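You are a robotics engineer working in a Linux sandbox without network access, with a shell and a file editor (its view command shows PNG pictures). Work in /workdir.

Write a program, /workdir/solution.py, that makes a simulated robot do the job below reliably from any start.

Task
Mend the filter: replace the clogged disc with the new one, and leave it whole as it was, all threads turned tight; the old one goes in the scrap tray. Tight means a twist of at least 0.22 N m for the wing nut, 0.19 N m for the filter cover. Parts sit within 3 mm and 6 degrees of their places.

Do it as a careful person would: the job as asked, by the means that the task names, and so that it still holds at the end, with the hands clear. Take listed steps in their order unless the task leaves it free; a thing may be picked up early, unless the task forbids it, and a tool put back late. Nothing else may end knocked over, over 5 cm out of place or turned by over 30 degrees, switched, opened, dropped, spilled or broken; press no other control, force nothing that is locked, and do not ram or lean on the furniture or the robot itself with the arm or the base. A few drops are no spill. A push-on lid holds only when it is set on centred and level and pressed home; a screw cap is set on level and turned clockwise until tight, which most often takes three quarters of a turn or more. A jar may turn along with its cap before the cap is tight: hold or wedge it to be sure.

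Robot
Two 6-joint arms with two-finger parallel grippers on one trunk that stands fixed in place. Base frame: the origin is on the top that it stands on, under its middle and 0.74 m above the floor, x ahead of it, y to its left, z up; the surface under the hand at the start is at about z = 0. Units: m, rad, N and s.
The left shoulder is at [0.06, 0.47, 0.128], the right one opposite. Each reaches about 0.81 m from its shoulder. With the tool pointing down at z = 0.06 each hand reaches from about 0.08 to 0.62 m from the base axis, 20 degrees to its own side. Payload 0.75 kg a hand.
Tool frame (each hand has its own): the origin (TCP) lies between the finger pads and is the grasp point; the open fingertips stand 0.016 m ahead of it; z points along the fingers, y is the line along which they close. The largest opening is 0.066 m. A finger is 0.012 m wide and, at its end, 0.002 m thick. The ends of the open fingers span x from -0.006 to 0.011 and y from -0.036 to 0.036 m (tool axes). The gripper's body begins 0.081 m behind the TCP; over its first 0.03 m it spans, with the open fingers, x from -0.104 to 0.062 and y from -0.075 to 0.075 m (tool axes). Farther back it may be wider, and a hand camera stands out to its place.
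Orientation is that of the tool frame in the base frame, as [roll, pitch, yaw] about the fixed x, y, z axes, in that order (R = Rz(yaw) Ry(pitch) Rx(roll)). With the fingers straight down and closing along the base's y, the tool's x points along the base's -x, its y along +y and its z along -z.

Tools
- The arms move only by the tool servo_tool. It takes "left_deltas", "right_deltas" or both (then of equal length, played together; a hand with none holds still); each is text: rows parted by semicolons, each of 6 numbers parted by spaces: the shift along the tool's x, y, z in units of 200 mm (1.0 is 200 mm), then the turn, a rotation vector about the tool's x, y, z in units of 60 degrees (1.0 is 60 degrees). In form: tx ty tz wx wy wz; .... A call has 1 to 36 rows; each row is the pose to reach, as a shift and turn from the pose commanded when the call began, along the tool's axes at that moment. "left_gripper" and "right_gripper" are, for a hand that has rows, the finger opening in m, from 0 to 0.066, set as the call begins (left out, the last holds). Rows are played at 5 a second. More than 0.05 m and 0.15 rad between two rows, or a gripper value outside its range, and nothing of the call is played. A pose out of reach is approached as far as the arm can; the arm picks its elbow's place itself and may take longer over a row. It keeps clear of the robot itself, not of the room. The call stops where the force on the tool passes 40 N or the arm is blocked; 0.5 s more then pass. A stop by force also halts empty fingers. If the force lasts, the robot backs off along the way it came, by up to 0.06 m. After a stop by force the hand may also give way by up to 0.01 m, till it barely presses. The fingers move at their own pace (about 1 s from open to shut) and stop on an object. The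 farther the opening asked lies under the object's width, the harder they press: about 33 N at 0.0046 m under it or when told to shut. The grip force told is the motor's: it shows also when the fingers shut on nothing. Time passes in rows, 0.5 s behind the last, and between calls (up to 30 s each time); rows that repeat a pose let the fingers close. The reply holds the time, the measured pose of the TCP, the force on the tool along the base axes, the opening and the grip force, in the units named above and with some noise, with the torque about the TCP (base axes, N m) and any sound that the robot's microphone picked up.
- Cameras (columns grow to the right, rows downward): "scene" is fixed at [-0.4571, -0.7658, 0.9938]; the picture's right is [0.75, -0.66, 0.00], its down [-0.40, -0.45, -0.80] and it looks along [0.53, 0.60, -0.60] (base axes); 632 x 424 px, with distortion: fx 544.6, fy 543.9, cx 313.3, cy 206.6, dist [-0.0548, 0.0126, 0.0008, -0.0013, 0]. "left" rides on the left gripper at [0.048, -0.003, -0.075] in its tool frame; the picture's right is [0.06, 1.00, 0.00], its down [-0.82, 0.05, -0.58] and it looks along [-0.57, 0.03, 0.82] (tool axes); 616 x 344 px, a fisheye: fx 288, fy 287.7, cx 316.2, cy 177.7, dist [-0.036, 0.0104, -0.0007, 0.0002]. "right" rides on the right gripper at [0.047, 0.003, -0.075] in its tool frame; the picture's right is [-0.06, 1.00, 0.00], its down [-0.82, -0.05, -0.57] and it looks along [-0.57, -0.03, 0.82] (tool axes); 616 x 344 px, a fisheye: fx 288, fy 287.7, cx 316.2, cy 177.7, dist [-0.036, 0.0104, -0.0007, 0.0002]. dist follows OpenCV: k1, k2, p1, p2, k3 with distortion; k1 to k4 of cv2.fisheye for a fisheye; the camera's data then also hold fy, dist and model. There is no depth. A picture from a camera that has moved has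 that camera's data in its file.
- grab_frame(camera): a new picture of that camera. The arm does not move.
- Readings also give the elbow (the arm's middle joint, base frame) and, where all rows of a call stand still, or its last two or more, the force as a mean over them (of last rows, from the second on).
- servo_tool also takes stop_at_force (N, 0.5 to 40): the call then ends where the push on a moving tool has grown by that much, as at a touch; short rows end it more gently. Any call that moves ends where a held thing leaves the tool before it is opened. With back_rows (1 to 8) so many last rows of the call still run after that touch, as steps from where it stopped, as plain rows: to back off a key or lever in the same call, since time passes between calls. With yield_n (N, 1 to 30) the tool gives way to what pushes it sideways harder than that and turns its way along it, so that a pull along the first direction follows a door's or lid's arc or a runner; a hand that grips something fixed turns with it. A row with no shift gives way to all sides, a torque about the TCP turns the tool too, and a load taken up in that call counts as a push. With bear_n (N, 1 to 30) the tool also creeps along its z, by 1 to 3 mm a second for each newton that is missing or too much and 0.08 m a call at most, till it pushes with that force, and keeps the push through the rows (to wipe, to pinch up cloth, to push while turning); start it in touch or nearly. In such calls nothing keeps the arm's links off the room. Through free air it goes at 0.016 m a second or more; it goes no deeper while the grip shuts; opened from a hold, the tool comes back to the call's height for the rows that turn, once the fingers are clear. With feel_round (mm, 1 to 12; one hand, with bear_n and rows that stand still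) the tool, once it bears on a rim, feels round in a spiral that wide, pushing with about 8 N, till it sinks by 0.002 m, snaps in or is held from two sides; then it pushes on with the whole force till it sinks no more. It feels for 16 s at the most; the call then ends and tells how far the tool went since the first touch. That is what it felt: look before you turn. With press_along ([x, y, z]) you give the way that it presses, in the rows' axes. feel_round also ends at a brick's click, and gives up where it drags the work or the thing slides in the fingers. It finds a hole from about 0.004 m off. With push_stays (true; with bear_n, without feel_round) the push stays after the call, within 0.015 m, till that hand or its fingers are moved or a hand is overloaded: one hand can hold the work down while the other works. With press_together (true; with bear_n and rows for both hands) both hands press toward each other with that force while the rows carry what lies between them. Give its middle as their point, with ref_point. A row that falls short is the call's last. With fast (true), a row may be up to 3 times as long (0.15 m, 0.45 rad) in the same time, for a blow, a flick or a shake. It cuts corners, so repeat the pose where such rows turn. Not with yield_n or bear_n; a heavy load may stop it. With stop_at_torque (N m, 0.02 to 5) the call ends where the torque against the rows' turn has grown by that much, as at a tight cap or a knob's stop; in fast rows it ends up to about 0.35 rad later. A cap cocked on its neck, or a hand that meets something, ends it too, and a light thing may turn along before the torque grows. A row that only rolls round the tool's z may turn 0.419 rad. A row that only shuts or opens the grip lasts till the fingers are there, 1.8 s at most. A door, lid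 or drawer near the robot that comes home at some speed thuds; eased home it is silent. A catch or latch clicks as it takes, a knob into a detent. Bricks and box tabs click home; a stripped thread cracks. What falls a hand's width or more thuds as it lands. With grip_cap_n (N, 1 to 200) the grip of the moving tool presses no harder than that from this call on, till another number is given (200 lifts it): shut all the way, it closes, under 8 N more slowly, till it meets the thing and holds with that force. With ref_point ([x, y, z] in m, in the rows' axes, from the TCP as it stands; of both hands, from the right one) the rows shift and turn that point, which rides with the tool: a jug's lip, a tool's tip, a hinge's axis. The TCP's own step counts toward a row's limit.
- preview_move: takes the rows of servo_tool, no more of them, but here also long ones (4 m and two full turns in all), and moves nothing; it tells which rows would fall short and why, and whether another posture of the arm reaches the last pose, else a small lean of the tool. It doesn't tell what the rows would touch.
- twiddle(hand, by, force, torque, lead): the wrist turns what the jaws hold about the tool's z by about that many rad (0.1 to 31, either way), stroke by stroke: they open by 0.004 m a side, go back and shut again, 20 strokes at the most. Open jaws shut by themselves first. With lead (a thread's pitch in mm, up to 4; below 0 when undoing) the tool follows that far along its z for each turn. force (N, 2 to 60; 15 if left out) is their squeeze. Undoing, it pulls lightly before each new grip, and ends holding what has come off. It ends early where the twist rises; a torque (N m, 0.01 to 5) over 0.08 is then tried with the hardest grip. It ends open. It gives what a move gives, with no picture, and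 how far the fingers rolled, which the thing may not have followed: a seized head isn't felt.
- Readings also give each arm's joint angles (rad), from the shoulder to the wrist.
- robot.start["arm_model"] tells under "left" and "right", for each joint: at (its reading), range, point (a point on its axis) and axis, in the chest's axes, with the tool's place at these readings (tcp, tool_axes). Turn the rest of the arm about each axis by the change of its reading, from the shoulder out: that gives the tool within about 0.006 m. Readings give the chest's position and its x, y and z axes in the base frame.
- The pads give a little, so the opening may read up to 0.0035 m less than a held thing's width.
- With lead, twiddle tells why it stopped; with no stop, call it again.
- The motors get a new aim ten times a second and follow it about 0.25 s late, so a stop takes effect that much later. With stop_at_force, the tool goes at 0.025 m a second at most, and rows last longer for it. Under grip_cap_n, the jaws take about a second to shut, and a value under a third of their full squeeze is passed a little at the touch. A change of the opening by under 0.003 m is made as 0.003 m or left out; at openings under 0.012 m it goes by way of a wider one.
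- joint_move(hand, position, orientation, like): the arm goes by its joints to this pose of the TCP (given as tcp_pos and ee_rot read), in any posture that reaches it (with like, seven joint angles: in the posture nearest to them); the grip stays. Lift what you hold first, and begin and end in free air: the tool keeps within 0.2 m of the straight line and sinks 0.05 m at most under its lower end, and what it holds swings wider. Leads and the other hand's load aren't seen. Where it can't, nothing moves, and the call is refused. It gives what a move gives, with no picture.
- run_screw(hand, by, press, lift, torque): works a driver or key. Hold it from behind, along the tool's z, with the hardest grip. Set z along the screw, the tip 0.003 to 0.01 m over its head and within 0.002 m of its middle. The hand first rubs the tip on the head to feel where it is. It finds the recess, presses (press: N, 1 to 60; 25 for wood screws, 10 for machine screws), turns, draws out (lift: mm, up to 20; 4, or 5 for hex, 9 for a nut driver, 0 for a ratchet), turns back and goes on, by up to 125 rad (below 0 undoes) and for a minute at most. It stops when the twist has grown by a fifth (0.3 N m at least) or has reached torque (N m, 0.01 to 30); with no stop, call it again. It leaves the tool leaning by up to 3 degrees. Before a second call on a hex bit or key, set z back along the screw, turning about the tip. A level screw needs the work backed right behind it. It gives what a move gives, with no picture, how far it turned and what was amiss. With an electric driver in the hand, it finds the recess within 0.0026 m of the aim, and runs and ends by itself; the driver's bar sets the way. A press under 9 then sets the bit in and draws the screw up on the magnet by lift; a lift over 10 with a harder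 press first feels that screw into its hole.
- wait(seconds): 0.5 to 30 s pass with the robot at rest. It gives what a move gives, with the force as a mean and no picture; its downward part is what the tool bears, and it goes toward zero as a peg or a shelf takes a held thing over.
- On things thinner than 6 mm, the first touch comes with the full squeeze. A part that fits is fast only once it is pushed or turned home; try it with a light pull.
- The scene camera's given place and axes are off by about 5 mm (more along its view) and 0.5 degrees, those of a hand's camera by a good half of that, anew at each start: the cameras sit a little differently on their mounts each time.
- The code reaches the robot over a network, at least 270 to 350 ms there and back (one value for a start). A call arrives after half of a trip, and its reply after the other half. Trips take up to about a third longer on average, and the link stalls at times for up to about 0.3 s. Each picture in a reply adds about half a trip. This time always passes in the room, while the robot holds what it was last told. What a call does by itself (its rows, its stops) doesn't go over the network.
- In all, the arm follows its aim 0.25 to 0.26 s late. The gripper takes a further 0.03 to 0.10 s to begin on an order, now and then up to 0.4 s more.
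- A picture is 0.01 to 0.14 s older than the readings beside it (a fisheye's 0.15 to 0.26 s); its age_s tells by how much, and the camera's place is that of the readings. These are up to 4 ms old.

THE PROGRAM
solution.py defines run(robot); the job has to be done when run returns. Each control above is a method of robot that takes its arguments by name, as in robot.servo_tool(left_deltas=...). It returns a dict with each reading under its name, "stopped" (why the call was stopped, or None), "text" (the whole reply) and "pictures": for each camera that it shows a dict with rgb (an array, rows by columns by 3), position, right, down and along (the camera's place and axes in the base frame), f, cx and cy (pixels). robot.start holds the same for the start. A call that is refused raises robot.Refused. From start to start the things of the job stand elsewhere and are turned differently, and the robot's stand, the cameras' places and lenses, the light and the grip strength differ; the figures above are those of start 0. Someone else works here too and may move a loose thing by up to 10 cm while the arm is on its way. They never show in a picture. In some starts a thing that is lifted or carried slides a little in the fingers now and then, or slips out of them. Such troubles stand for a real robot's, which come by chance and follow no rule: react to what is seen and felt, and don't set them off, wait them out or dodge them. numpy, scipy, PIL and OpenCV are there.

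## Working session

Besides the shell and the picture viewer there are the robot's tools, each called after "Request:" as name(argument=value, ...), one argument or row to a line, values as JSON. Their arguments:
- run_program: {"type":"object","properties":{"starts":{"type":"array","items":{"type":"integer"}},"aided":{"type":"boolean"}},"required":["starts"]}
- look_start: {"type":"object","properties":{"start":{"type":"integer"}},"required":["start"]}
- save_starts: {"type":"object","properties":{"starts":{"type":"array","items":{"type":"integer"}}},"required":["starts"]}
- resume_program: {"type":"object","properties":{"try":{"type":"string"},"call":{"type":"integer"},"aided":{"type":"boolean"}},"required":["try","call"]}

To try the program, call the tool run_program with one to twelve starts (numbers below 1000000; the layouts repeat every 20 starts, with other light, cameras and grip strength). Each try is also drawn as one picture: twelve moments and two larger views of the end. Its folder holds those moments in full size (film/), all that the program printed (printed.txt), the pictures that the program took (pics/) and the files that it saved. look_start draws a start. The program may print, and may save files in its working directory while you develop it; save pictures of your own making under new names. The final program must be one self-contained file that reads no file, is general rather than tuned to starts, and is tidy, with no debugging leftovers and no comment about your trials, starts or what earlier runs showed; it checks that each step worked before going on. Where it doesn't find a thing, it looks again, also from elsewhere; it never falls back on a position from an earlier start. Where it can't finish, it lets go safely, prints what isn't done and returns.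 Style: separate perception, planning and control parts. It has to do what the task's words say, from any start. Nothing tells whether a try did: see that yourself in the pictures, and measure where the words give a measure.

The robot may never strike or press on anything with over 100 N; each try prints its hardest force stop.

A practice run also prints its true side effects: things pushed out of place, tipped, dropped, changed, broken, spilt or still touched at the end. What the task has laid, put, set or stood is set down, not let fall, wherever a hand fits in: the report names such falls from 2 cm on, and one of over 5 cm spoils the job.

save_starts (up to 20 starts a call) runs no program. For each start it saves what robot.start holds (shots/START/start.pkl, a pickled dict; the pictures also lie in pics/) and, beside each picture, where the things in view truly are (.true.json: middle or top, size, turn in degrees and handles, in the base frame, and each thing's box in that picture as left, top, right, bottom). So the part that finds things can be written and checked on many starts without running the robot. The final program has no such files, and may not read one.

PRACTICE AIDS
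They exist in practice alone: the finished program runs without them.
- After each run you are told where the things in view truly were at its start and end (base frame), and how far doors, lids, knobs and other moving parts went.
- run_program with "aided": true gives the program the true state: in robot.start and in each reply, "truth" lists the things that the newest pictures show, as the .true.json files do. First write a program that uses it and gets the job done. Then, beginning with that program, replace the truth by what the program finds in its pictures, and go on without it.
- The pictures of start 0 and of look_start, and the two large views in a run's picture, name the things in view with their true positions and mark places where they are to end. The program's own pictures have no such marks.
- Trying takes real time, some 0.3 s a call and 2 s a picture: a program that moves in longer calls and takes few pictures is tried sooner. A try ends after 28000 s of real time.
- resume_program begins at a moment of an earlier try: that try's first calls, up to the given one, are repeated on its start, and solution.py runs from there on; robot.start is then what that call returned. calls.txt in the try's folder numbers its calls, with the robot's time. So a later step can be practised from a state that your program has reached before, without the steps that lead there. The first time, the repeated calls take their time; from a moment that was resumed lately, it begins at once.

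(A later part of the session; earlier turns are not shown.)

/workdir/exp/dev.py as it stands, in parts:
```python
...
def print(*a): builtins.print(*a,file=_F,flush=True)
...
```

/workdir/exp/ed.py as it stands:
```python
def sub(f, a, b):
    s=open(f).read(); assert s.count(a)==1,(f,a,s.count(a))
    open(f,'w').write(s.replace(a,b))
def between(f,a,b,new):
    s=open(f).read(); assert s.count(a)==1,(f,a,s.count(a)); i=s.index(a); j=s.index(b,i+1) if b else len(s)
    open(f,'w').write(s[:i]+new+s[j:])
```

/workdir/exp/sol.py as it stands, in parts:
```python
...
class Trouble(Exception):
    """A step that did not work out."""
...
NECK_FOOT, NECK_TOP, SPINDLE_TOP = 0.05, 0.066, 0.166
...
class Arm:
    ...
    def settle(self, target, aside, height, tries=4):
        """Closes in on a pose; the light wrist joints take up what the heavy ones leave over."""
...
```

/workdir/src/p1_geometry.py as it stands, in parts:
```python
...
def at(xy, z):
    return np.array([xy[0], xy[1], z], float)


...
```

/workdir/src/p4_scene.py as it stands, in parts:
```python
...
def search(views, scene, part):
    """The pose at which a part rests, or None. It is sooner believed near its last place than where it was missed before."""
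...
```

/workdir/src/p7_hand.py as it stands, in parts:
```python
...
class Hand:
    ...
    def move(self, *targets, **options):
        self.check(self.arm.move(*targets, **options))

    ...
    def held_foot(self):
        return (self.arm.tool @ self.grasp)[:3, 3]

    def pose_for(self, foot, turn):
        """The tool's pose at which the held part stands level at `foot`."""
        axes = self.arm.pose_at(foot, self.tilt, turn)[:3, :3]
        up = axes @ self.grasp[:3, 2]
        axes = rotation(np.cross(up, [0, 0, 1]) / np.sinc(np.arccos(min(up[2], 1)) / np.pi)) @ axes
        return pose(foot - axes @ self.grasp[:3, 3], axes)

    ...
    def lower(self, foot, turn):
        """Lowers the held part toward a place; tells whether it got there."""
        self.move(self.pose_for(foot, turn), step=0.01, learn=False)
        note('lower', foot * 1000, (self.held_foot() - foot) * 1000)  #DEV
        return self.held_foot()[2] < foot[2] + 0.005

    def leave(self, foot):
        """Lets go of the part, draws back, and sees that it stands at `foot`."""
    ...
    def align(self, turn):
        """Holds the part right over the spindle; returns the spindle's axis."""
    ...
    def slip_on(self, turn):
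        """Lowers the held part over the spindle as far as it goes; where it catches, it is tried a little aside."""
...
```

View /workdir/runs/024_start65/film.png

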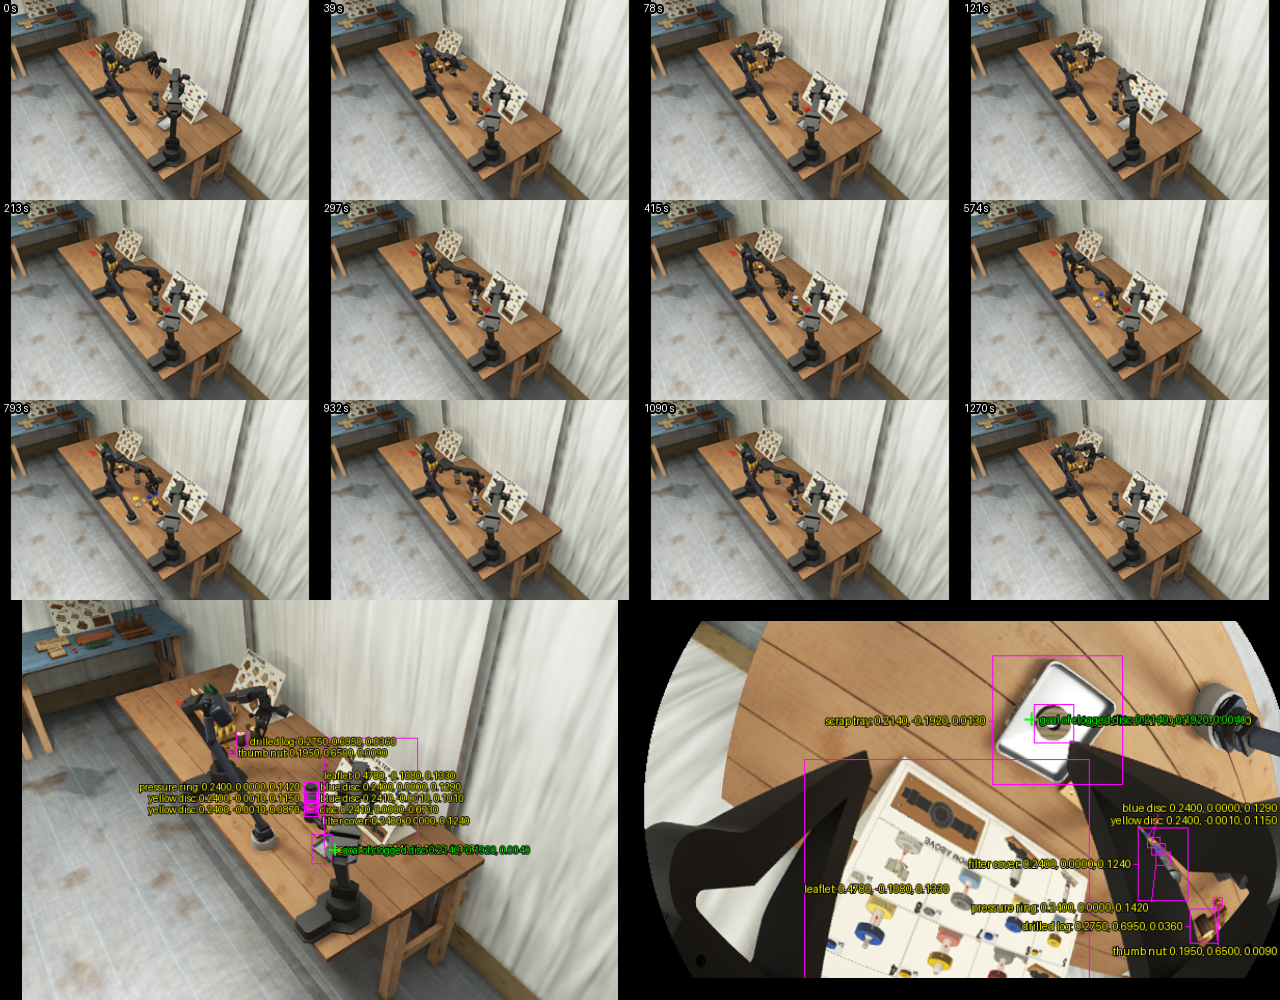

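```bash
cd /workdir/runs; sed -n '/#38[0-9] /,/STEP put_on pressure/p' 024_start78/trace.txt | sed 's/stops so far.*N//' | cut -c1-130 | head -120; python3 - <<'EOF'
import glob,re
for f in sorted(glob.glob('/workdir/runs/02[034]_*/trace.txt')):
    out=[];cur=None;tot=0
    for l in open(f):
        if l.startswith('STEP'):
            cur=[l.split(' call')[0][5:],0,0,0] if 'put_on' in l else None
            if cur: out.append(cur)
        elif cur and l.startswith('lower'):
            v=[float(x) for x in re.findall(r'-?\d+\.?\d*',l)]
            cur[1]+=v[5]>=5
        elif cur and (m:=re.search(r'F=\[(.*?),(.*?),',l)): cur[2]=max(cur[2],round((float(m[1])**2+float(m[2])**2)**.5))
        elif cur and l.startswith(('stroke',)): cur[3]+=int(l.split()[1])
    print(f.split('/')[-2],' '.join(f'{c[1]}/{c[2]}N' for c in out),'turn',[c[3] for c in out[-2:]])
EOF
```

```text
  #380 servo l n=1 {'left_gripper': 0.0} t=793.2 p=[ 47.8 209.3  25. ] F=[0.4, -7.1, 0.2] Mz=0.06 w=0.0434 q6=0.0
seized blue disc 0.0434 [ 0.6 -0.8  0.8 -0.4 -0.  -0.3]
  #381 servo l n=3  t=794.7 p=[ 49.4 209.7  52.5] F=[0.2, -0.9, -7.7] Mz=-0.02 w=0.0434 q6=-0.003
  #382 servo l n=19  t=799.5 p=[194.4   0.6 200.1] F=[-3.5, 10.6, -3.8] Mz=-0.02 w=0.0434 q6=0.031
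  #384 pic left
held blue disc [-0.8  0.5  2.5  0.1 -2.7 -0.3] [ 93.7 100.  100.   79.2]
  #385 servo l n=2  t=803.0 p=[193.7   4.5 199.9] F=[-3.4, 10.5, -4.7] Mz=0.01 w=0.0434 q6=0.019
  #386 servo l n=2  t=804.3 p=[194.    4.7 199.9] F=[-2.5, 7.0, -1.8] Mz=-0.02 w=0.0434 q6=0.019
  #387 servo l n=2  t=805.6 p=[190.3   4.6 199.5] F=[-1.7, 8.4, -3.8] Mz=-0.02 w=0.0434 q6=0.019
  #388 servo l n=2  t=806.9 p=[192.9   2.8 200.5] F=[0.0, -1.0, 2.5] Mz=-0.01 w=0.0434 q6=0.023
  #389 servo l n=2  t=808.3 p=[191.7   6.3 196.1] F=[0.8, -0.9, 1.4] Mz=0.05 w=0.0434 q6=0.023
  #390 servo l n=3  t=809.8 p=[192.7   3.6 181.5] F=[1.2, -1.9, 3.7] Mz=0.02 w=0.0434 q6=0.016
lower [188.6  -2.1 151.3] [ 0.6 -1.1  2.7]
  #391 servo l n=3  t=811.2 p=[192.8   4.  169.1] F=[0.6, -1.8, 5.4] Mz=0.01 w=0.0434 q6=0.019
lower [188.6  -2.1 136.6] [ 0.8 -0.6  4.9]
  #392 servo l n=3  t=812.8 p=[192.4   2.6 157.2] F=[1.1, -5.0, 3.9] Mz=0.04 w=0.0434 q6=0.016
lower [188.6  -2.1 121.9] [ 0.7 -2.   7.8]
  #393 servo l n=3  t=814.4 p=[193.    2.4 161.1] F=[-1.7, -1.3, -8.3] Mz=-0.05 w=0.0434 q6=0.014
  #394 servo l n=2  t=815.7 p=[192.9   2.4 161.2] F=[1.3, -8.4, 1.8] Mz=-0.01 w=0.0434 q6=0.014
  #395 servo l n=2  t=817.0 p=[193.    2.4 161.2] F=[-0.4, -5.0, -3.6] Mz=-0.03 w=0.0434 q6=0.016
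  #396 servo l n=3  t=818.5 p=[192.8   2.3 156. ] F=[-1.6, -3.8, 5.2] Mz=-0.01 w=0.0434 q6=0.016
lower [190.6  -2.1 121.9] [-1.  -2.2  6.6]
  #397 servo l n=3  t=820.0 p=[192.7   2.3 157.7] F=[3.2, -14.1, -7.7] Mz=-0.01 w=0.0434 q6=0.017
  #398 servo l n=2  t=821.4 p=[192.7   2.3 158. ] F=[6.4, -20.1, -5.1] Mz=-0.07 w=0.0434 q6=0.017
  #399 servo l n=2  t=822.7 p=[192.7   2.5 158. ] F=[8.1, -22.3, -8.4] Mz=0.0 w=0.0436 q6=0.01
  #400 servo l n=2  t=824.0 p=[192.    2.5 152.6] F=[5.9, -13.7, 5.7] Mz=-0.03 w=0.0434 q6=0.014
lower [186.6  -2.1 121.9] [ 2.3 -1.9  3.1]
  #401 servo l n=3  t=825.5 p=[192.    2.5 143.7] F=[3.3, -5.4, 6.1] Mz=0.0 w=0.0434 q6=0.014
lower [186.6  -2.1 107.2] [ 2.3 -1.8  9. ]
  #402 servo l n=3  t=827.0 p=[192.3   2.6 145.7] F=[7.2, -31.5, -7.0] Mz=-0.03 w=0.0434 q6=0.019
  #403 servo l n=2  t=828.2 p=[192.5   2.7 146.3] F=[9.7, -30.4, -15.1] Mz=-0.05 w=0.0434 q6=0.019
  #404 servo l n=2  t=829.6 p=[192.    2.7 146.8] F=[0.1, -3.0, 1.2] Mz=0.02 w=0.0436 q6=0.017  (the readings are from after the s
  #405 servo l n=3  t=831.2 p=[191.9   2.6 142.9] F=[1.2, -12.9, 1.3] Mz=-0.04 w=0.0436 q6=0.021 
lower [188.6  -0.1 107.2] [ 0.4 -3.6  8.1]
  #406 servo l n=3  t=832.7 p=[192.    2.9 151.9] F=[4.6, -6.0, -8.3] Mz=-0.03 w=0.0436 q6=0.017 
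  #407 servo l n=2  t=834.0 p=[191.9   2.8 152.1] F=[1.7, 1.3, -0.9] Mz=-0.02 w=0.0436 q6=0.024 
  #408 servo l n=2  t=835.3 p=[191.7   2.7 151.8] F=[2.3, -5.2, 3.9] Mz=0.02 w=0.0436 q6=0.023 
  #409 servo l n=3  t=836.8 p=[191.5   2.6 143.5] F=[0.3, -3.0, 5.2] Mz=-0.02 w=0.0436 q6=0.01 
lower [188.6  -4.1 107.2] [-0.3  0.5  8.8]
  #410 servo l n=3  t=838.3 p=[192.4   3.  153.1] F=[3.9, -21.9, -5.1] Mz=-0.04 w=0.0436 q6=0.012 
  #411 servo l n=2  t=839.7 p=[192.3   3.1 154. ] F=[3.9, -21.4, -0.8] Mz=-0.05 w=0.0436 q6=0.016 
  #412 servo l n=2  t=841.0 p=[192.3   3.1 154. ] F=[5.5, -26.3, 1.0] Mz=-0.04 w=0.0436 q6=0.016 
  #413 servo l n=3  t=842.5 p=[191.8   2.9 144.2] F=[-0.3, -11.2, 7.6] Mz=-0.02 w=0.0436 q6=0.016 
lower [190.   -0.7 107.2] [-1.  -3.1  9.6]
  #414 servo l n=3  t=844.0 p=[192.3   3.  147.2] F=[4.7, -15.2, -11.0] Mz=-0.06 w=0.0436 q6=0.016 
  #415 servo l n=2  t=845.3 p=[192.4   3.1 147.8] F=[8.1, -22.9, -13.3] Mz=-0.06 w=0.0436 q6=0.016 
  #416 servo l n=2  t=846.7 p=[192.4   3.4 152.8] F=[6.2, -9.5, -4.2] Mz=-0.01 w=0.0436 q6=0.016 
  #417 servo l n=3  t=848.2 p=[191.3   2.5 138.4] F=[4.1, -1.8, 4.8] Mz=0.03 w=0.0436 q6=0.019 
lower [187.2  -3.6 107.2] [ 1.  -0.1  3.6]
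  #418 servo l n=3  t=849.7 p=[190.7   2.3 125.7] F=[4.8, -4.4, 5.6] Mz=0.01 w=0.0436 q6=0.021 
lower [187.2  -3.6  92.5] [ 0.8 -0.3  5.6]
  #419 servo l n=3  t=851.2 p=[191.6   3.3 133.9] F=[5.8, -24.8, -4.1] Mz=-0.04 w=0.0434 q6=0.01 
  #420 servo l n=2  t=852.5 p=[191.4   3.4 134.4] F=[7.4, -21.1, -2.9] Mz=-0.06 w=0.0434 q6=0.007 
  #421 servo l n=2  t=853.8 p=[191.4   3.3 134.5] F=[8.4, -21.3, -1.5] Mz=-0.06 w=0.0434 q6=0.016 
  #422 servo l n=3  t=855.3 p=[191.1   3.3 122.8] F=[3.9, -9.2, 7.0] Mz=-0.02 w=0.0434 q6=0.016 
lower [187.2  -0.7  92.5] [ 1.1 -2.2  2.8]
  #423 servo l n=1  t=856.4 p=[191.4   3.4 122.6] F=[4.3, -15.8, -2.9] Mz=-0.02 w=0.0434 q6=0.01 
  #424 servo l n=1 {'left_gripper': 0.066} t=858.3 p=[191.5   3.8 122.5] F=[-1.0, 4.2, -1.4] Mz=0.01 w=0.0661 q6=0.009 
  #425 servo l n=3  t=859.9 p=[188.4  18.3 164.1] F=[0.2, 0.9, -6.5] Mz=-0.01 w=0.0661 q6=0.007 
  #427 pic left
fit blue disc [188.6  -2.1  94. ] [-0.4  0.2 -0.2] 0 0.98 
STEP put_on yellow disc call 427 real 966 MB 291
plan yellow disc 0.21 left [20.1  0.   0. ]
  #428 joint l n=1  t=865.9 p=[184.9  23.6 160.7] F=[1.3, -3.9, 2.1] Mz=0.0 w=0.0661 q6=0.007 
  #429 servo l n=15  t=870.0 p=[137.  252.6  54.3] F=[-0.8, 0.3, 5.5] Mz=-0.02 w=0.0661 q6=0.014 
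  #431 pic left
fit yellow disc [135.8 240.9   0. ] [ 0. -0. -0.] 3 0.99 
  #432 servo l n=4  t=873.8 p=[134.4 244.5  23.5] F=[1.4, -0.5, 5.1] Mz=0.09 w=0.0661 q6=0.035 
  #433 servo l n=2  t=875.0 p=[136.1 252.2  20.9] F=[1.5, 1.1, 2.7] Mz=0.01 w=0.0661 q6=0.072 
  #434 servo l n=2  t=876.5 p=[136.3 245.   23.5] F=[0.1, -2.9, -4.6] Mz=-0.01 w=0.0661 q6=0.04 
  #435 servo l n=1 {'left_gripper': 0.0} t=878.5 p=[136.8 244.6  23.7] F=[1.0, -3.5, -0.6] Mz=-0.01 w=0.0436 q6=0.044 
seized yellow disc 0.0436 [-0.  -0.1 -0.7 -0.3  0.1  1. ]
  #436 servo l n=3  t=880.0 p=[136.4 249.1  51. ] F=[0.4, -2.1, -8.8] Mz=-0.08 w=0.0436 q6=0.024 
  #437 servo l n=19  t=884.7 p=[189.3   5.  205.4] F=[-2.4, 9.4, -2.6] Mz=0.02 w=0.0436 q6=0.028 
  #439 pic left
held yellow disc [ 0.1  0.5  0.7 -0.  -0.9  0.2] [ 97.6 100.  100.   96.8]
  #440 servo l n=2  t=888.2 p=[191.5   3.8 198. ] F=[0.5, -1.6, 3.6] Mz=0.02 w=0.0436 q6=0.024 
  #441 servo l n=2  t=889.5 p=[192.8   5.  195.3] F=[-1.3, 0.8, 1.0] Mz=0.01 w=0.0436 q6=0.019 
  #442 servo l n=2  t=890.8 p=[193.4   5.4 195.2] F=[-1.2, 3.5, 0.5] Mz=0.03 w=0.0436 q6=0.017 
  #443 servo l n=2  t=892.0 p=[192.7   4.2 195.8] F=[-3.2, 11.0, -3.6] Mz=0.01 w=0.0436 q6=0.01 
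  #444 servo l n=3  t=893.5 p=[192.1   2.8 177.8] F=[1.6, -2.4, 4.4] Mz=0.0 w=0.0436 q6=0.012 
lower [188.6  -2.1 151.1] [ 0.  -1.3  1.5]
  #445 servo l n=3  t=895.1 p=[191.7   2.4 164.2] F=[0.5, -1.6, 4.7] Mz=0.04 w=0.0436 q6=0.016 
lower [188.6  -2.1 136.2] [-0.2 -1.4  2.8]
  #446 servo l n=3  t=896.6 p=[192.2   2.9 149.4] F=[0.3, -1.6, 4.6] Mz=0.02 w=0.0436 q6=0.016 
lower [188.6  -2.1 121.4] [ 0.6 -0.7  2.8]
  #447 servo l n=3  t=898.1 p=[192.2   3.  135.4] F=[-1.5, -1.4, 4.4] Mz=0.04 w=0.0436 q6=0.014 
lower [188.6  -2.1 106.5] [ 0.7 -0.7  3.7]
  #448 servo l n=1  t=899.2 p=[191.8   3.5 135. ] F=[0.0, -4.6, -3.8] Mz=-0.05 w=0.0436 q6=0.012 
  #449 servo l n=1 {'left_gripper': 0.066} t=900.7 p=[192.4   3.9 134.9] F=[0.6, -1.5, -3.8] Mz=0.03 w=0.0661 q6=0.012 
  #450 servo l n=3  t=902.1 p=[193.    5.9 178.7] F=[0.7, -0.4, -6.4] Mz=-0.03 w=0.0661 q6=0.012 
  #452 pic left
fit yellow disc [188.6  -2.1 108. ] [0.7 0.  0. ] -1 0.99 
STEP put_on blue disc call 452 real 1016 MB 291
plan blue disc 0.22 left [20.1  0.   0. ]
  #453 servo l n=18  t=910.6 p=[228.  232.   67.7] F=[0.0, -0.1, 5.5] Mz=0.0 w=0.0661 q6=0.005 
  #455 pic left
fit blue disc [225.2 225.9   0. ] [-0.2 -0.1 -0.6] 19 0.98 
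  #456 servo l n=5  t=914.6 p=[222.8 228.9  23. ] F=[0.5, -0.5, 5.8] Mz=0.04 w=0.0661 q6=0.024 
  #457 servo l n=2  t=915.9 p=[223.1 228.3  24.5] F=[1.7, -3.1, -6.9] Mz=0.01 w=0.0661 q6=0.026 
  #458 servo l n=2  t=917.2 p=[223.9 230.2  25. ] F=[0.9, -3.2, -6.1] Mz=-0.04 w=0.0661 q6=0.024 
  #459 servo l n=1 {'left_gripper': 0.0} t=919.2 p=[223.9 230.1  25.2] F=[-0.1, -2.1, -0.9] Mz=-0.04 w=0.0436 q6=0.017 
seized blue disc 0.0436 [-0.8  0.5  1.  -0.1 -0.   0.1]
  #460 servo l n=3  t=920.7 p=[224.2 232.9  52.6] F=[1.4, -0.8, -8.7] Mz=-0.05 w=0.0436 q6=0.04 
  #461 servo l n=19  t=925.5 p=[192.9   3.9 201.4] F=[-2.7, 10.2, -4.6] Mz=-0.02 w=0.0436 q6=0.03 
  #463 pic left
held blue disc [-2.4  0.7  5.1  0.  -2.7 -0.2] [ 91.3 100.  100.   97.7]
  #464 servo l n=2  t=928.9 p=[191.3   7.2 201.2] F=[-3.2, 10.9, -4.9] Mz=0.02 w=0.0436 q6=0.017 
  #465 servo l n=3  t=930.3 p=[191.    4.8 183.7] F=[0.2, -0.3, 3.5] Mz=-0.01 w=0.0436 q6=0.017 
lower [188.6  -2.1 150.8] [-0.3 -2.6  2.5]
  #466 servo l n=3  t=931.9 p=[191.4   4.5 168.3] F=[0.8, -2.8, 4.8] Mz=0.0 w=0.0436 q6=0.019 
lower [188.6  -2.1 135.7] [ 0.4 -2.7  2.4]
  #467 servo l n=3  t=933.4 p=[191.6   4.8 153.9] F=[0.9, -0.6, 3.3] Mz=0.0 w=0.0436 q6=0.017 
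lower [188.6  -2.1 120.5] [ 0.9 -2.4  3. ]
  #468 servo l n=1  t=934.5 p=[191.8   4.7 153.7] F=[-0.1, 0.3, -1.5] Mz=0.01 w=0.0436 q6=0.017 
  #469 servo l n=1 {'left_gripper': 0.066} t=935.9 p=[192.8   5.  153.8] F=[0.5, -0.5, -0.5] Mz=0.0 w=0.0661 q6=0.019 
  #470 servo l n=3  t=937.4 p=[193.9   5.1 196.2] F=[-0.5, 0.2, -6.8] Mz=-0.03 w=0.0661 q6=0.017 
  #472 pic left
fit blue disc [188.6  -2.1 122. ] [ 0.4  0.3 -0.2] 0 0.98 
STEP put_on pressure ring call 472 real 1063 MB 291
020_start23 0/12N 0/20N 0/11N 0/13N turn [0, 0]
020_start36 0/12N 0/10N 0/4N 0/8N 0/10N 0/10N 0/20N 0/14N turn [-2191, -1074]
020_start37 0/8N 0/8N 0/10N 1/13N 0/8N 0/3N 0/14N 0/14N turn [-2205, -1362]
020_start40  turn []
020_start41 0/18N 0/5N 2/16N 0/10N 0/5N 0/11N 0/18N 0/16N turn [-2197, -1062]
020_start42 0/9N 0/10N 0/10N 0/10N 0/10N 0/5N 0/14N 0/17N turn [-2192, -1064]
020_start44 0/11N 0/3N 0/9N 0/4N 0/11N 0/10N 1/13N 3/12N turn [-2196, -1068]
020_start45 0/17N 3/15N 0/14N 0/13N 4/32N 0/7N 0/22N 0/24N turn [-2194, -1062]
020_start46  turn []
020_start48 0/3N 0/9N 0/9N 0/10N 0/8N 0/9N 0/18N 0/12N turn [-2192, 0]
023_start49 0/9N 0/8N 0/4N 0/10N 0/6N 0/6N 0/14N 0/14N turn [-2203, -1065]
023_start50 0/14N 0/5N 0/11N 0/10N 0/12N 0/9N 0/21N 0/15N turn [-2190, -1064]
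023_start51 0/9N 0/10N 0/11N 0/9N 0/2N 0/11N 0/15N 0/16N turn [-2207, -1057]
023_start52 0/7N 0/10N 0/9N 0/11N 0/10N 0/9N 0/14N 0/17N turn [-2198, -1069]
023_start53 0/13N 0/10N 0/10N 0/7N 0/12N 0/10N 0/15N 0/16N turn [-2191, -1064]
023_start54 0/13N 0/10N 0/10N 0/13N 0/5N 0/9N 0/17N 0/14N turn [-2204, -1067]
023_start55 0/4N 0/7N 0/9N 0/8N 0/9N 0/7N 0/23N 2/15N turn [-2188, -1063]
023_start56 0/14N 0/7N 0/10N 0/11N 0/11N 0/12N 0/15N 0/14N turn [-2192, -1068]
023_start58  turn []
023_start59 0/7N 0/9N 0/12N 0/12N 0/13N 0/11N 0/19N 0/18N turn [-2207, -1063]
024_start60 0/12N 0/13N 0/12N 0/14N 0/12N 0/13N 0/22N 0/22N turn [-2189, -1059]
024_start61 0/12N 0/10N 0/11N 0/4N 0/7N 0/9N 0/15N 0/15N turn [-2177, -1062]
024_start62 0/8N 0/11N 0/9N 0/9N 0/10N 0/9N 0/26N 0/15N turn [-2191, -1062]
024_start63 0/11N 0/8N 0/13N 0/14N 0/14N 0/12N 1/21N 0/21N turn [-2187, -1065]
024_start64 0/11N 0/10N 0/3N 0/10N 0/3N 0/3N 0/17N 0/12N turn [-2189, -1060]
024_start65 4/20N 0/9N 0/13N 0/12N 0/12N 0/12N 0/21N 3/21N turn [-2278, -1064]
024_start66 0/8N 0/13N 0/5N 0/13N 0/13N 0/14N 0/24N 0/21N turn [-2191, -1079]
024_start67 0/7N 0/10N 0/11N 0/10N 0/3N 0/2N 0/14N 0/14N turn [-2189, -1064]
024_start68 0/8N 0/12N 0/9N 0/11N 0/10N 0/10N 0/16N 0/17N turn [-2191, -1066]
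024_start78 0/13N 0/11N 7/32N 0/11N 0/11N 1/12N 0/18N 2/18N turn [-2192, -1062]
```

```bash
cd /workdir/exp; ./edit dev <<'EOF'
from ed import *
between('p7_hand.py','    def slip_on(self, turn):','    # -- threads','''    def slip_on(self, turn):
        """Lowers the held part over the spindle as far as it goes.

        Where it catches, it is tried a little aside; but once its hole is on the spindle, that guides it."""
        middle = axis = self.align(turn)
        drop, nudges = SPINDLE_TOP - self.part.entry + 0.0015, list(self.NUDGES)
        for level in SPINDLE_TOP - np.linspace(0, drop, int(drop / 0.017) + 2)[1:]:
            while not self.lower(at(middle, level), turn):
                if not self.part.tall and self.held_foot()[2] < SPINDLE_TOP - 0.008:
                    middle = self.held_foot()[:2]
                    self.lower(at(middle, level - 0.003), turn)
                    break
                if not nudges:
                    raise Trouble(f"the {self.part.name} does not go over the spindle")
                clear, before, middle = self.held_foot()[2] + 0.004, middle, axis + nudges.pop(0)
                self.move(*(self.pose_for(at(xy, clear), turn) for xy in (before, middle)), learn=False)
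                self.arm.settle(self.pose_for(at(middle, clear), turn), 0.0008, 0.003, tries=2)
        self.leave(at(axis, self.part.entry))

''')
EOF
cd ../runs; for f in 020_start37 020_start41 020_start45 024_start65; do echo $f; awk '/^STEP/{s=$0} /^lower/{n=split($0,a,/[][]/); split(a[4],v," "); if (v[3]>=5 && s ~ /put_on (new|yel|blu|pre)/) print substr(s,1,25), $0}' $f/trace.txt; done
```

```text
020_start37
STEP put_on yellow disc c lower [240.   51.5 121.4] [ 0.8 -1.6  5.5]
020_start41
STEP put_on blue disc cal lower [241.3  49.3 121.9] [ 1.7 -3.2 11. ]
STEP put_on blue disc cal lower [243.3  49.3 121.9] [-0.4 -2.5  9.8]
020_start45
STEP put_on yellow disc c lower [243.5  -2.4 122.2] [0.5 0.9 5.3]
STEP put_on yellow disc c lower [245.5  -2.4 122.2] [-1.4  0.2  9.1]
STEP put_on yellow disc c lower [241.5  -2.4 122.2] [2.  0.4 6.2]
STEP put_on blue disc cal lower [243.5  -2.4 120.5] [ 1.9 -3.5 14.1]
STEP put_on blue disc cal lower [245.5  -2.4 120.5] [ 0.1 -3.3 13.6]
STEP put_on blue disc cal lower [241.5  -2.4 120.5] [ 3.  -1.8 10.8]
STEP put_on blue disc cal lower [243.5  -0.4 120.5] [-0.  -1.3 10.1]
024_start65
STEP put_on new disc call lower [242.6  -2.4 115.2] [-0.5 -0.4  5.3]
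STEP put_on new disc call lower [244.6  -2.4  98.3] [-2.1 -0.3  6.2]
STEP put_on new disc call lower [240.6  -2.4  98.3] [1.6 0.  5.6]
STEP put_on new disc call lower [242.6  -0.4  81.4] [-0.3 -1.   5.6]
```

Request:
run_program(
  starts=[69,70,71,72,73,74,75,76,77,79],
)

```text
start 69: the program ran to its end; ended at 1244 s after 589 calls; force stops 0; side effects: none; picture: runs/025_start69/film.png
truly, at the start (base frame, m): disc middle [0.318, -0.097, 0.007], turned -32.0 degrees; yellow disc middle [0.24, 0.05, 0.087], turned -90.0 degrees; blue disc middle [0.24, 0.05, 0.101], turned -90.0 degrees; yellow disc middle [0.24, 0.05, 0.115], turned -90.0 degrees; blue disc middle [0.24, 0.05, 0.129], turned -90.0 degrees; pressure ring middle [0.24, 0.05, 0.142], turned -90.0 degrees; wing nut middle [0.24, 0.05, 0.158], turned -90.0 degrees; filter cover middle [0.24, 0.05, 0.124], turned -90.0 degrees; clogged disc middle [0.24, 0.05, 0.073], turned -90.0 degrees; scrap tray top [0.31, -0.22, 0.004], turned -90.0 degrees; leaflet middle [0.466, 0.177, 0.133], turned -80.0 degrees; scrap tray middle [0.31, -0.22, 0.013], turned -90.0 degrees
truly, at the end (base frame, m): disc middle [0.24, 0.049, 0.073], turned -20.0 degrees; yellow disc middle [0.24, 0.049, 0.087], turned 103.0 degrees; blue disc middle [0.24, 0.049, 0.101], turned -89.0 degrees; yellow disc middle [0.24, 0.049, 0.115], turned -89.0 degrees; blue disc middle [0.24, 0.049, 0.129], turned -78.0 degrees; pressure ring middle [0.24, 0.05, 0.142], turned -94.0 degrees; wing nut middle [0.24, 0.05, 0.158], turned -112.0 degrees; filter cover middle [0.24, 0.05, 0.124], turned 24.0 degrees; clogged disc middle [0.31, -0.222, 0.011], turned -168.0 degrees; scrap tray top [0.31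, -0.22, 0.004], turned -90.0 degrees; scrap tray middle [0.31, -0.22, 0.013], turned -90.0 degrees; leaflet middle [0.466, 0.177, 0.133], turned -80.0 degrees
Trouble: the yellow disc is not where it should be.
The filter is mended.

start 70: the program ran to its end; ended at 1283 s after 616 calls; force stops 0; side effects: none; picture: runs/025_start70/film.png
truly, at the start (base frame, m): disc middle [0.19, -0.136, 0.007], turned 116.0 degrees; yellow disc middle [0.24, 0.05, 0.087], turned -90.0 degrees; blue disc middle [0.24, 0.05, 0.101], turned -90.0 degrees; yellow disc middle [0.24, 0.05, 0.115], turned -90.0 degrees; blue disc middle [0.24, 0.05, 0.129], turned -90.0 degrees; pressure ring middle [0.24, 0.05, 0.142], turned -90.0 degrees; wing nut middle [0.24, 0.05, 0.158], turned -90.0 degrees; filter cover middle [0.24, 0.05, 0.124], turned -90.0 degrees; clogged disc middle [0.24, 0.05, 0.073], turned -90.0 degrees; scrap tray top [0.31, -0.22, 0.004], turned -90.0 degrees; scrap tray middle [0.31, -0.22, 0.013], turned -90.0 degrees; leaflet middle [0.527, -0.021, 0.133], turned -79.0 degrees; drilled log middle [0.275, 0.745, 0.036], turned -90.0 degrees; thumb nut middle [0.195, 0.7, 0.009], turned -90.0 degrees; drilled log middle [0.355, 0.745, 0.036], turned -90.0 degrees; thumb nut middle [0.195, 0.76, 0.009], turned -90.0 degrees
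truly, at the end (base frame, m): disc middle [0.24, 0.049, 0.073], turned 149.0 degrees; yellow disc middle [0.24, 0.049, 0.087], turned -115.0 degrees; blue disc middle [0.24, 0.049, 0.101], turned 9.0 degrees; yellow disc middle [0.241, 0.05, 0.115], turned -75.0 degrees; blue disc middle [0.24, 0.05, 0.129], turned -89.0 degrees; pressure ring middle [0.241, 0.05, 0.142], turned -80.0 degrees; wing nut middle [0.24, 0.05, 0.158], turned -95.0 degrees; filter cover middle [0.24, 0.05, 0.124], turned 23.0 degrees; clogged disc middle [0.307, -0.223, 0.011], turned -167.0 degrees; scrap tray top [0.31, -0.22, 0.004], turned -90.0 degrees; scrap tray middle [0.31, -0.22, 0.013], turned -90.0 degrees
Trouble: the new disc is not where it should be.
The filter is mended.

start 71: the program ran to its end; ended at 1355 s after 646 calls; force stops 0; side effects: none; picture: runs/025_start71/film.png
truly, at the start (base frame, m): disc middle [0.109, -0.004, 0.007], turned 49.0 degrees; yellow disc middle [0.24, 0.05, 0.087], turned -90.0 degrees; blue disc middle [0.24, 0.05, 0.101], turned -90.0 degrees; yellow disc middle [0.24, 0.05, 0.115], turned -90.0 degrees; blue disc middle [0.24, 0.05, 0.129], turned -90.0 degrees; pressure ring middle [0.24, 0.05, 0.142], turned -90.0 degrees; wing nut middle [0.24, 0.05, 0.158], turned -90.0 degrees; filter cover middle [0.24, 0.05, 0.124], turned -90.0 degrees; clogged disc middle [0.24, 0.05, 0.073], turned -90.0 degrees; scrap tray top [0.31, -0.22, 0.004], turned -90.0 degrees; scrap tray middle [0.31, -0.22, 0.013], turned -90.0 degrees; leaflet middle [0.467, 0.174, 0.133], turned -82.0 degrees
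truly, at the end (base frame, m): disc middle [0.24, 0.049, 0.073], turned 139.0 degrees; yellow disc middle [0.24, 0.05, 0.087], turned -88.0 degrees; blue disc middle [0.24, 0.049, 0.101], turned -71.0 degrees; yellow disc middle [0.24, 0.049, 0.115], turned -79.0 degrees; blue disc middle [0.24, 0.049, 0.129], turned -91.0 degrees; pressure ring middle [0.24, 0.049, 0.142], turned -81.0 degrees; wing nut middle [0.24, 0.05, 0.158], turned 122.0 degrees; filter cover middle [0.24, 0.05, 0.124], turned -47.0 degrees; clogged disc middle [0.311, -0.224, 0.011], turned -167.0 degrees; scrap tray top [0.31, -0.22, 0.004], turned -90.0 degrees; scrap tray middle [0.31, -0.22, 0.013], turned -90.0 degrees; leaflet middle [0.467, 0.174, 0.133], turned -82.0 degrees
Trouble: the filter cover slipped out of the fingers.
Trouble: the wing nut slipped out of the fingers.
The filter is mended.

start 72: the program ran to its end; ended at 1237 s after 603 calls; force stops 0; side effects: none; picture: runs/025_start72/film.png
truly, at the start (base frame, m): disc middle [0.112, 0.093, 0.007], turned 100.0 degrees; yellow disc middle [0.24, 0.05, 0.087], turned -90.0 degrees; blue disc middle [0.24, 0.05, 0.101], turned -90.0 degrees; yellow disc middle [0.24, 0.05, 0.115], turned -90.0 degrees; blue disc middle [0.24, 0.05, 0.129], turned -90.0 degrees; pressure ring middle [0.24, 0.05, 0.142], turned -90.0 degrees; wing nut middle [0.24, 0.05, 0.158], turned -90.0 degrees; filter cover middle [0.24, 0.05, 0.124], turned -90.0 degrees; clogged disc middle [0.24, 0.05, 0.073], turned -90.0 degrees; scrap tray top [0.31, -0.22, 0.004], turned -90.0 degrees; scrap tray middle [0.31, -0.22, 0.013], turned -90.0 degrees; leaflet middle [0.562, 0.187, 0.133], turned -90.0 degrees
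truly, at the end (base frame, m): disc middle [0.24, 0.049, 0.073], turned 117.0 degrees; yellow disc middle [0.24, 0.049, 0.087], turned -108.0 degrees; blue disc middle [0.241, 0.05, 0.101], turned -84.0 degrees; yellow disc middle [0.24, 0.05, 0.115], turned -99.0 degrees; blue disc middle [0.24, 0.05, 0.129], turned -88.0 degrees; pressure ring middle [0.24, 0.049, 0.142], turned -95.0 degrees; wing nut middle [0.24, 0.05, 0.158], turned -97.0 degrees; filter cover middle [0.24, 0.05, 0.124], turned 24.0 degrees; clogged disc middle [0.312, -0.225, 0.011], turned -168.0 degrees; scrap tray top [0.31, -0.22, 0.004], turned -90.0 degrees; scrap tray middle [0.31, -0.22, 0.013], turned -90.0 degrees; leaflet middle [0.562, 0.187, 0.133], turned -90.0 degrees
The filter is mended.

start 73: the program ran to its end; ended at 1287 s after 636 calls; force stops 0; side effects: none; picture: runs/025_start73/film.png
truly, at the start (base frame, m): disc middle [0.098, -0.19, 0.007], turned 172.0 degrees; yellow disc middle [0.24, 0.05, 0.087], turned -90.0 degrees; blue disc middle [0.24, 0.05, 0.101], turned -90.0 degrees; yellow disc middle [0.24, 0.05, 0.115], turned -90.0 degrees; blue disc middle [0.24, 0.05, 0.129], turned -90.0 degrees; pressure ring middle [0.24, 0.05, 0.142], turned -90.0 degrees; wing nut middle [0.24, 0.05, 0.158], turned -90.0 degrees; filter cover middle [0.24, 0.05, 0.124], turned -90.0 degrees; clogged disc middle [0.24, 0.05, 0.073], turned -90.0 degrees; scrap tray top [0.31, -0.22, 0.004], turned -90.0 degrees; scrap tray middle [0.31, -0.22, 0.013], turned -90.0 degrees; leaflet middle [0.518, -0.058, 0.133], turned -100.0 degrees; drilled log middle [0.275, 0.745, 0.036], turned -90.0 degrees; thumb nut middle [0.195, 0.7, 0.009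], turned -90.0 degrees; drilled log middle [0.355, 0.745, 0.036], turned -90.0 degrees; thumb nut middle [0.195, 0.76, 0.009], turned -90.0 degrees
truly, at the end (base frame, m): disc middle [0.24, 0.05, 0.073], turned 159.0 degrees; yellow disc middle [0.239, 0.05, 0.087], turned -74.0 degrees; blue disc middle [0.24, 0.049, 0.101], turned -85.0 degrees; yellow disc middle [0.24, 0.05, 0.115], turned -84.0 degrees; blue disc middle [0.24, 0.049, 0.129], turned -89.0 degrees; pressure ring middle [0.24, 0.05, 0.142], turned -96.0 degrees; wing nut middle [0.24, 0.05, 0.158], turned -92.0 degrees; filter cover middle [0.24, 0.05, 0.124], turned 25.0 degrees; clogged disc middle [0.311, -0.22, 0.011], turned -166.0 degrees; scrap tray top [0.31, -0.22, 0.004], turned -90.0 degrees; scrap tray middle [0.31, -0.22, 0.013], turned -90.0 degrees
The filter is mended.

start 74: the program ran to its end; ended at 1244 s after 601 calls; force stops 0; side effects: none; picture: runs/025_start74/film.png
truly, at the start (base frame, m): disc middle [0.312, -0.07, 0.007], turned -46.0 degrees; yellow disc middle [0.24, 0.05, 0.087], turned -90.0 degrees; blue disc middle [0.24, 0.05, 0.101], turned -90.0 degrees; yellow disc middle [0.24, 0.05, 0.115], turned -90.0 degrees; blue disc middle [0.24, 0.05, 0.129], turned -90.0 degrees; pressure ring middle [0.24, 0.05, 0.142], turned -90.0 degrees; wing nut middle [0.24, 0.05, 0.158], turned -90.0 degrees; filter cover middle [0.24, 0.05, 0.124], turned -90.0 degrees; clogged disc middle [0.24, 0.05, 0.073], turned -90.0 degrees; scrap tray top [0.31, -0.22, 0.004], turned -90.0 degrees; leaflet middle [0.497, 0.116, 0.133], turned -81.0 degrees; scrap tray middle [0.31, -0.22, 0.013], turned -90.0 degrees
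truly, at the end (base frame, m): disc middle [0.24, 0.049, 0.073], turned -63.0 degrees; yellow disc middle [0.241, 0.05, 0.087], turned -89.0 degrees; blue disc middle [0.24, 0.049, 0.101], turned -9.0 degrees; yellow disc middle [0.241, 0.05, 0.115], turned -89.0 degrees; blue disc middle [0.241, 0.05, 0.129], turned -80.0 degrees; pressure ring middle [0.24, 0.051, 0.142], turned -79.0 degrees; wing nut middle [0.24, 0.05, 0.158], turned -97.0 degrees; filter cover middle [0.24, 0.05, 0.124], turned 26.0 degrees; clogged disc middle [0.312, -0.221, 0.011], turned -169.0 degrees; scrap tray top [0.31, -0.22, 0.004], turned -90.0 degrees; scrap tray middle [0.31, -0.22, 0.013], turned -90.0 degrees; leaflet middle [0.497, 0.116, 0.133], turned -81.0 degrees
The filter is mended.

start 75: the program ran to its end; ended at 1222 s after 591 calls; force stops 0; side effects: none; picture: runs/025_start75/film.png
truly, at the start (base frame, m): disc middle [0.158, -0.024, 0.007], turned -144.0 degrees; yellow disc middle [0.24, 0.05, 0.087], turned -90.0 degrees; blue disc middle [0.24, 0.05, 0.101], turned -90.0 degrees; yellow disc middle [0.24, 0.05, 0.115], turned -90.0 degrees; blue disc middle [0.24, 0.05, 0.129], turned -90.0 degrees; pressure ring middle [0.24, 0.05, 0.142], turned -90.0 degrees; wing nut middle [0.24, 0.05, 0.158], turned -90.0 degrees; filter cover middle [0.24, 0.05, 0.124], turned -90.0 degrees; clogged disc middle [0.24, 0.05, 0.073], turned -90.0 degrees; scrap tray top [0.31, -0.22, 0.004], turned -90.0 degrees; scrap tray middle [0.31, -0.22, 0.013], turned -90.0 degrees; leaflet middle [0.53, 0.089, 0.133], turned -90.0 degrees
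truly, at the end (base frame, m): disc middle [0.24, 0.049, 0.073], turned 155.0 degrees; yellow disc middle [0.24, 0.049, 0.087], turned -80.0 degrees; blue disc middle [0.24, 0.049, 0.101], turned -89.0 degrees; yellow disc middle [0.24, 0.05, 0.115], turned -89.0 degrees; blue disc middle [0.24, 0.05, 0.129], turned -80.0 degrees; pressure ring middle [0.24, 0.05, 0.142], turned -95.0 degrees; wing nut middle [0.24, 0.05, 0.158], turned -108.0 degrees; filter cover middle [0.24, 0.05, 0.124], turned 23.0 degrees; clogged disc middle [0.313, -0.222, 0.011], turned -166.0 degrees; scrap tray top [0.31, -0.22, 0.004], turned -90.0 degrees; scrap tray middle [0.31, -0.22, 0.013], turned -90.0 degrees; leaflet middle [0.53, 0.089, 0.133], turned -90.0 degrees
The filter is mended.

start 76: the program ran to its end; ended at 1196 s after 597 calls; force stops 0; side effects: none; picture: runs/025_start76/film.png
truly, at the start (base frame, m): disc middle [0.171, -0.097, 0.007], turned 76.0 degrees; yellow disc middle [0.19, 0.05, 0.087], turned -90.0 degrees; blue disc middle [0.19, 0.05, 0.101], turned -90.0 degrees; yellow disc middle [0.19, 0.05, 0.115], turned -90.0 degrees; blue disc middle [0.19, 0.05, 0.129], turned -90.0 degrees; pressure ring middle [0.19, 0.05, 0.142], turned -90.0 degrees; wing nut middle [0.19, 0.05, 0.158], turned -90.0 degrees; filter cover middle [0.19, 0.05, 0.124], turned -90.0 degrees; clogged disc middle [0.19, 0.05, 0.073], turned -90.0 degrees; scrap tray top [0.26, -0.22, 0.004], turned -90.0 degrees; scrap tray middle [0.26, -0.22, 0.013], turned -90.0 degrees; drilled log middle [0.305, 0.745, 0.036], turned -90.0 degrees; drilled log middle [0.225, 0.745, 0.036], turned -90.0 degrees; leaflet middle [0.453, 0.108, 0.133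], turned -107.0 degrees; thumb nut middle [0.145, 0.7, 0.009], turned -90.0 degrees
truly, at the end (base frame, m): disc middle [0.19, 0.049, 0.073], turned 95.0 degrees; yellow disc middle [0.19, 0.049, 0.087], turned -88.0 degrees; blue disc middle [0.19, 0.05, 0.101], turned -86.0 degrees; yellow disc middle [0.191, 0.05, 0.115], turned -85.0 degrees; blue disc middle [0.19, 0.049, 0.129], turned -86.0 degrees; pressure ring middle [0.19, 0.049, 0.142], turned -80.0 degrees; wing nut middle [0.19, 0.05, 0.158], turned -99.0 degrees; filter cover middle [0.19, 0.05, 0.124], turned 30.0 degrees; clogged disc middle [0.261, -0.221, 0.011], turned -180.0 degrees; scrap tray top [0.26, -0.22, 0.004], turned -90.0 degrees; scrap tray middle [0.26, -0.22, 0.013], turned -90.0 degrees; leaflet middle [0.453, 0.108, 0.133], turned -107.0 degrees
The filter is mended.

start 77: the program ran to its end; ended at 1247 s after 595 calls; force stops 0; side effects: none; picture: runs/025_start77/film.png
truly, at the start (base frame, m): disc middle [0.119, 0.042, 0.007], turned 122.0 degrees; yellow disc middle [0.24, 0.05, 0.087], turned -90.0 degrees; blue disc middle [0.24, 0.05, 0.101], turned -90.0 degrees; yellow disc middle [0.24, 0.05, 0.115], turned -90.0 degrees; blue disc middle [0.24, 0.05, 0.129], turned -90.0 degrees; pressure ring middle [0.24, 0.05, 0.142], turned -90.0 degrees; wing nut middle [0.24, 0.05, 0.158], turned -90.0 degrees; filter cover middle [0.24, 0.05, 0.124], turned -90.0 degrees; clogged disc middle [0.24, 0.05, 0.073], turned -90.0 degrees; scrap tray top [0.31, -0.22, 0.004], turned -90.0 degrees; scrap tray middle [0.31, -0.22, 0.013], turned -90.0 degrees; leaflet middle [0.541, 0.112, 0.133], turned -99.0 degrees
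truly, at the end (base frame, m): disc middle [0.24, 0.05, 0.073], turned 155.0 degrees; yellow disc middle [0.241, 0.05, 0.087], turned -89.0 degrees; blue disc middle [0.24, 0.05, 0.101], turned -85.0 degrees; yellow disc middle [0.239, 0.05, 0.115], turned 8.0 degrees; blue disc middle [0.24, 0.05, 0.129], turned -84.0 degrees; pressure ring middle [0.24, 0.051, 0.142], turned -92.0 degrees; wing nut middle [0.24, 0.05, 0.158], turned -94.0 degrees; filter cover middle [0.24, 0.05, 0.124], turned 31.0 degrees; clogged disc middle [0.31, -0.219, 0.011], turned -167.0 degrees; scrap tray top [0.31, -0.22, 0.004], turned -90.0 degrees; scrap tray middle [0.31, -0.22, 0.013], turned -90.0 degrees; leaflet middle [0.541, 0.112, 0.133], turned -99.0 degrees
Trouble: the blue disc is not where it should be.
The filter is mended.

start 79: the program ran to its end; ended at 1270 s after 626 calls; force stops 0; side effects: none; picture: runs/025_start79/film.png
truly, at the start (base frame, m): disc middle [0.141, -0.137, 0.007], turned -115.0 degrees; yellow disc middle [0.29, 0.05, 0.087], turned -90.0 degrees; blue disc middle [0.29, 0.05, 0.101], turned -90.0 degrees; yellow disc middle [0.29, 0.05, 0.115], turned -90.0 degrees; blue disc middle [0.29, 0.05, 0.129], turned -90.0 degrees; pressure ring middle [0.29, 0.05, 0.142], turned -90.0 degrees; wing nut middle [0.29, 0.05, 0.158], turned -90.0 degrees; filter cover middle [0.29, 0.05, 0.124], turned -90.0 degrees; clogged disc middle [0.29, 0.05, 0.073], turned -90.0 degrees; scrap tray top [0.36, -0.22, 0.004], turned -90.0 degrees; scrap tray middle [0.36, -0.22, 0.013], turned -90.0 degrees; thumb nut middle [0.245, 0.7, 0.009], turned -90.0 degrees; drilled log middle [0.325, 0.745, 0.036], turned -90.0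 degrees; drilled log middle [0.405, 0.745, 0.036], turned -90.0 degrees; thumb nut middle [0.245, 0.76, 0.009], turned -90.0 degrees
truly, at the end (base frame, m): disc middle [0.29, 0.05, 0.073], turned -94.0 degrees; yellow disc middle [0.29, 0.049, 0.087], turned -91.0 degrees; blue disc middle [0.29, 0.051, 0.101], turned -161.0 degrees; yellow disc middle [0.29, 0.049, 0.115], turned -90.0 degrees; blue disc middle [0.29, 0.049, 0.129], turned -90.0 degrees; pressure ring middle [0.29, 0.051, 0.142], turned -80.0 degrees; wing nut middle [0.29, 0.05, 0.158], turned -92.0 degrees; filter cover middle [0.29, 0.05, 0.124], turned 20.0 degrees; clogged disc middle [0.36, -0.223, 0.011], turned -167.0 degrees; scrap tray top [0.36, -0.22, 0.004], turned -90.0 degrees; scrap tray middle [0.36, -0.22, 0.013], turned -90.0 degrees; leaflet middle [0.52, 0.101, 0.133], turned -76.0 degrees
Trouble: the blue disc is not where it should be.
The filter is mended.
```

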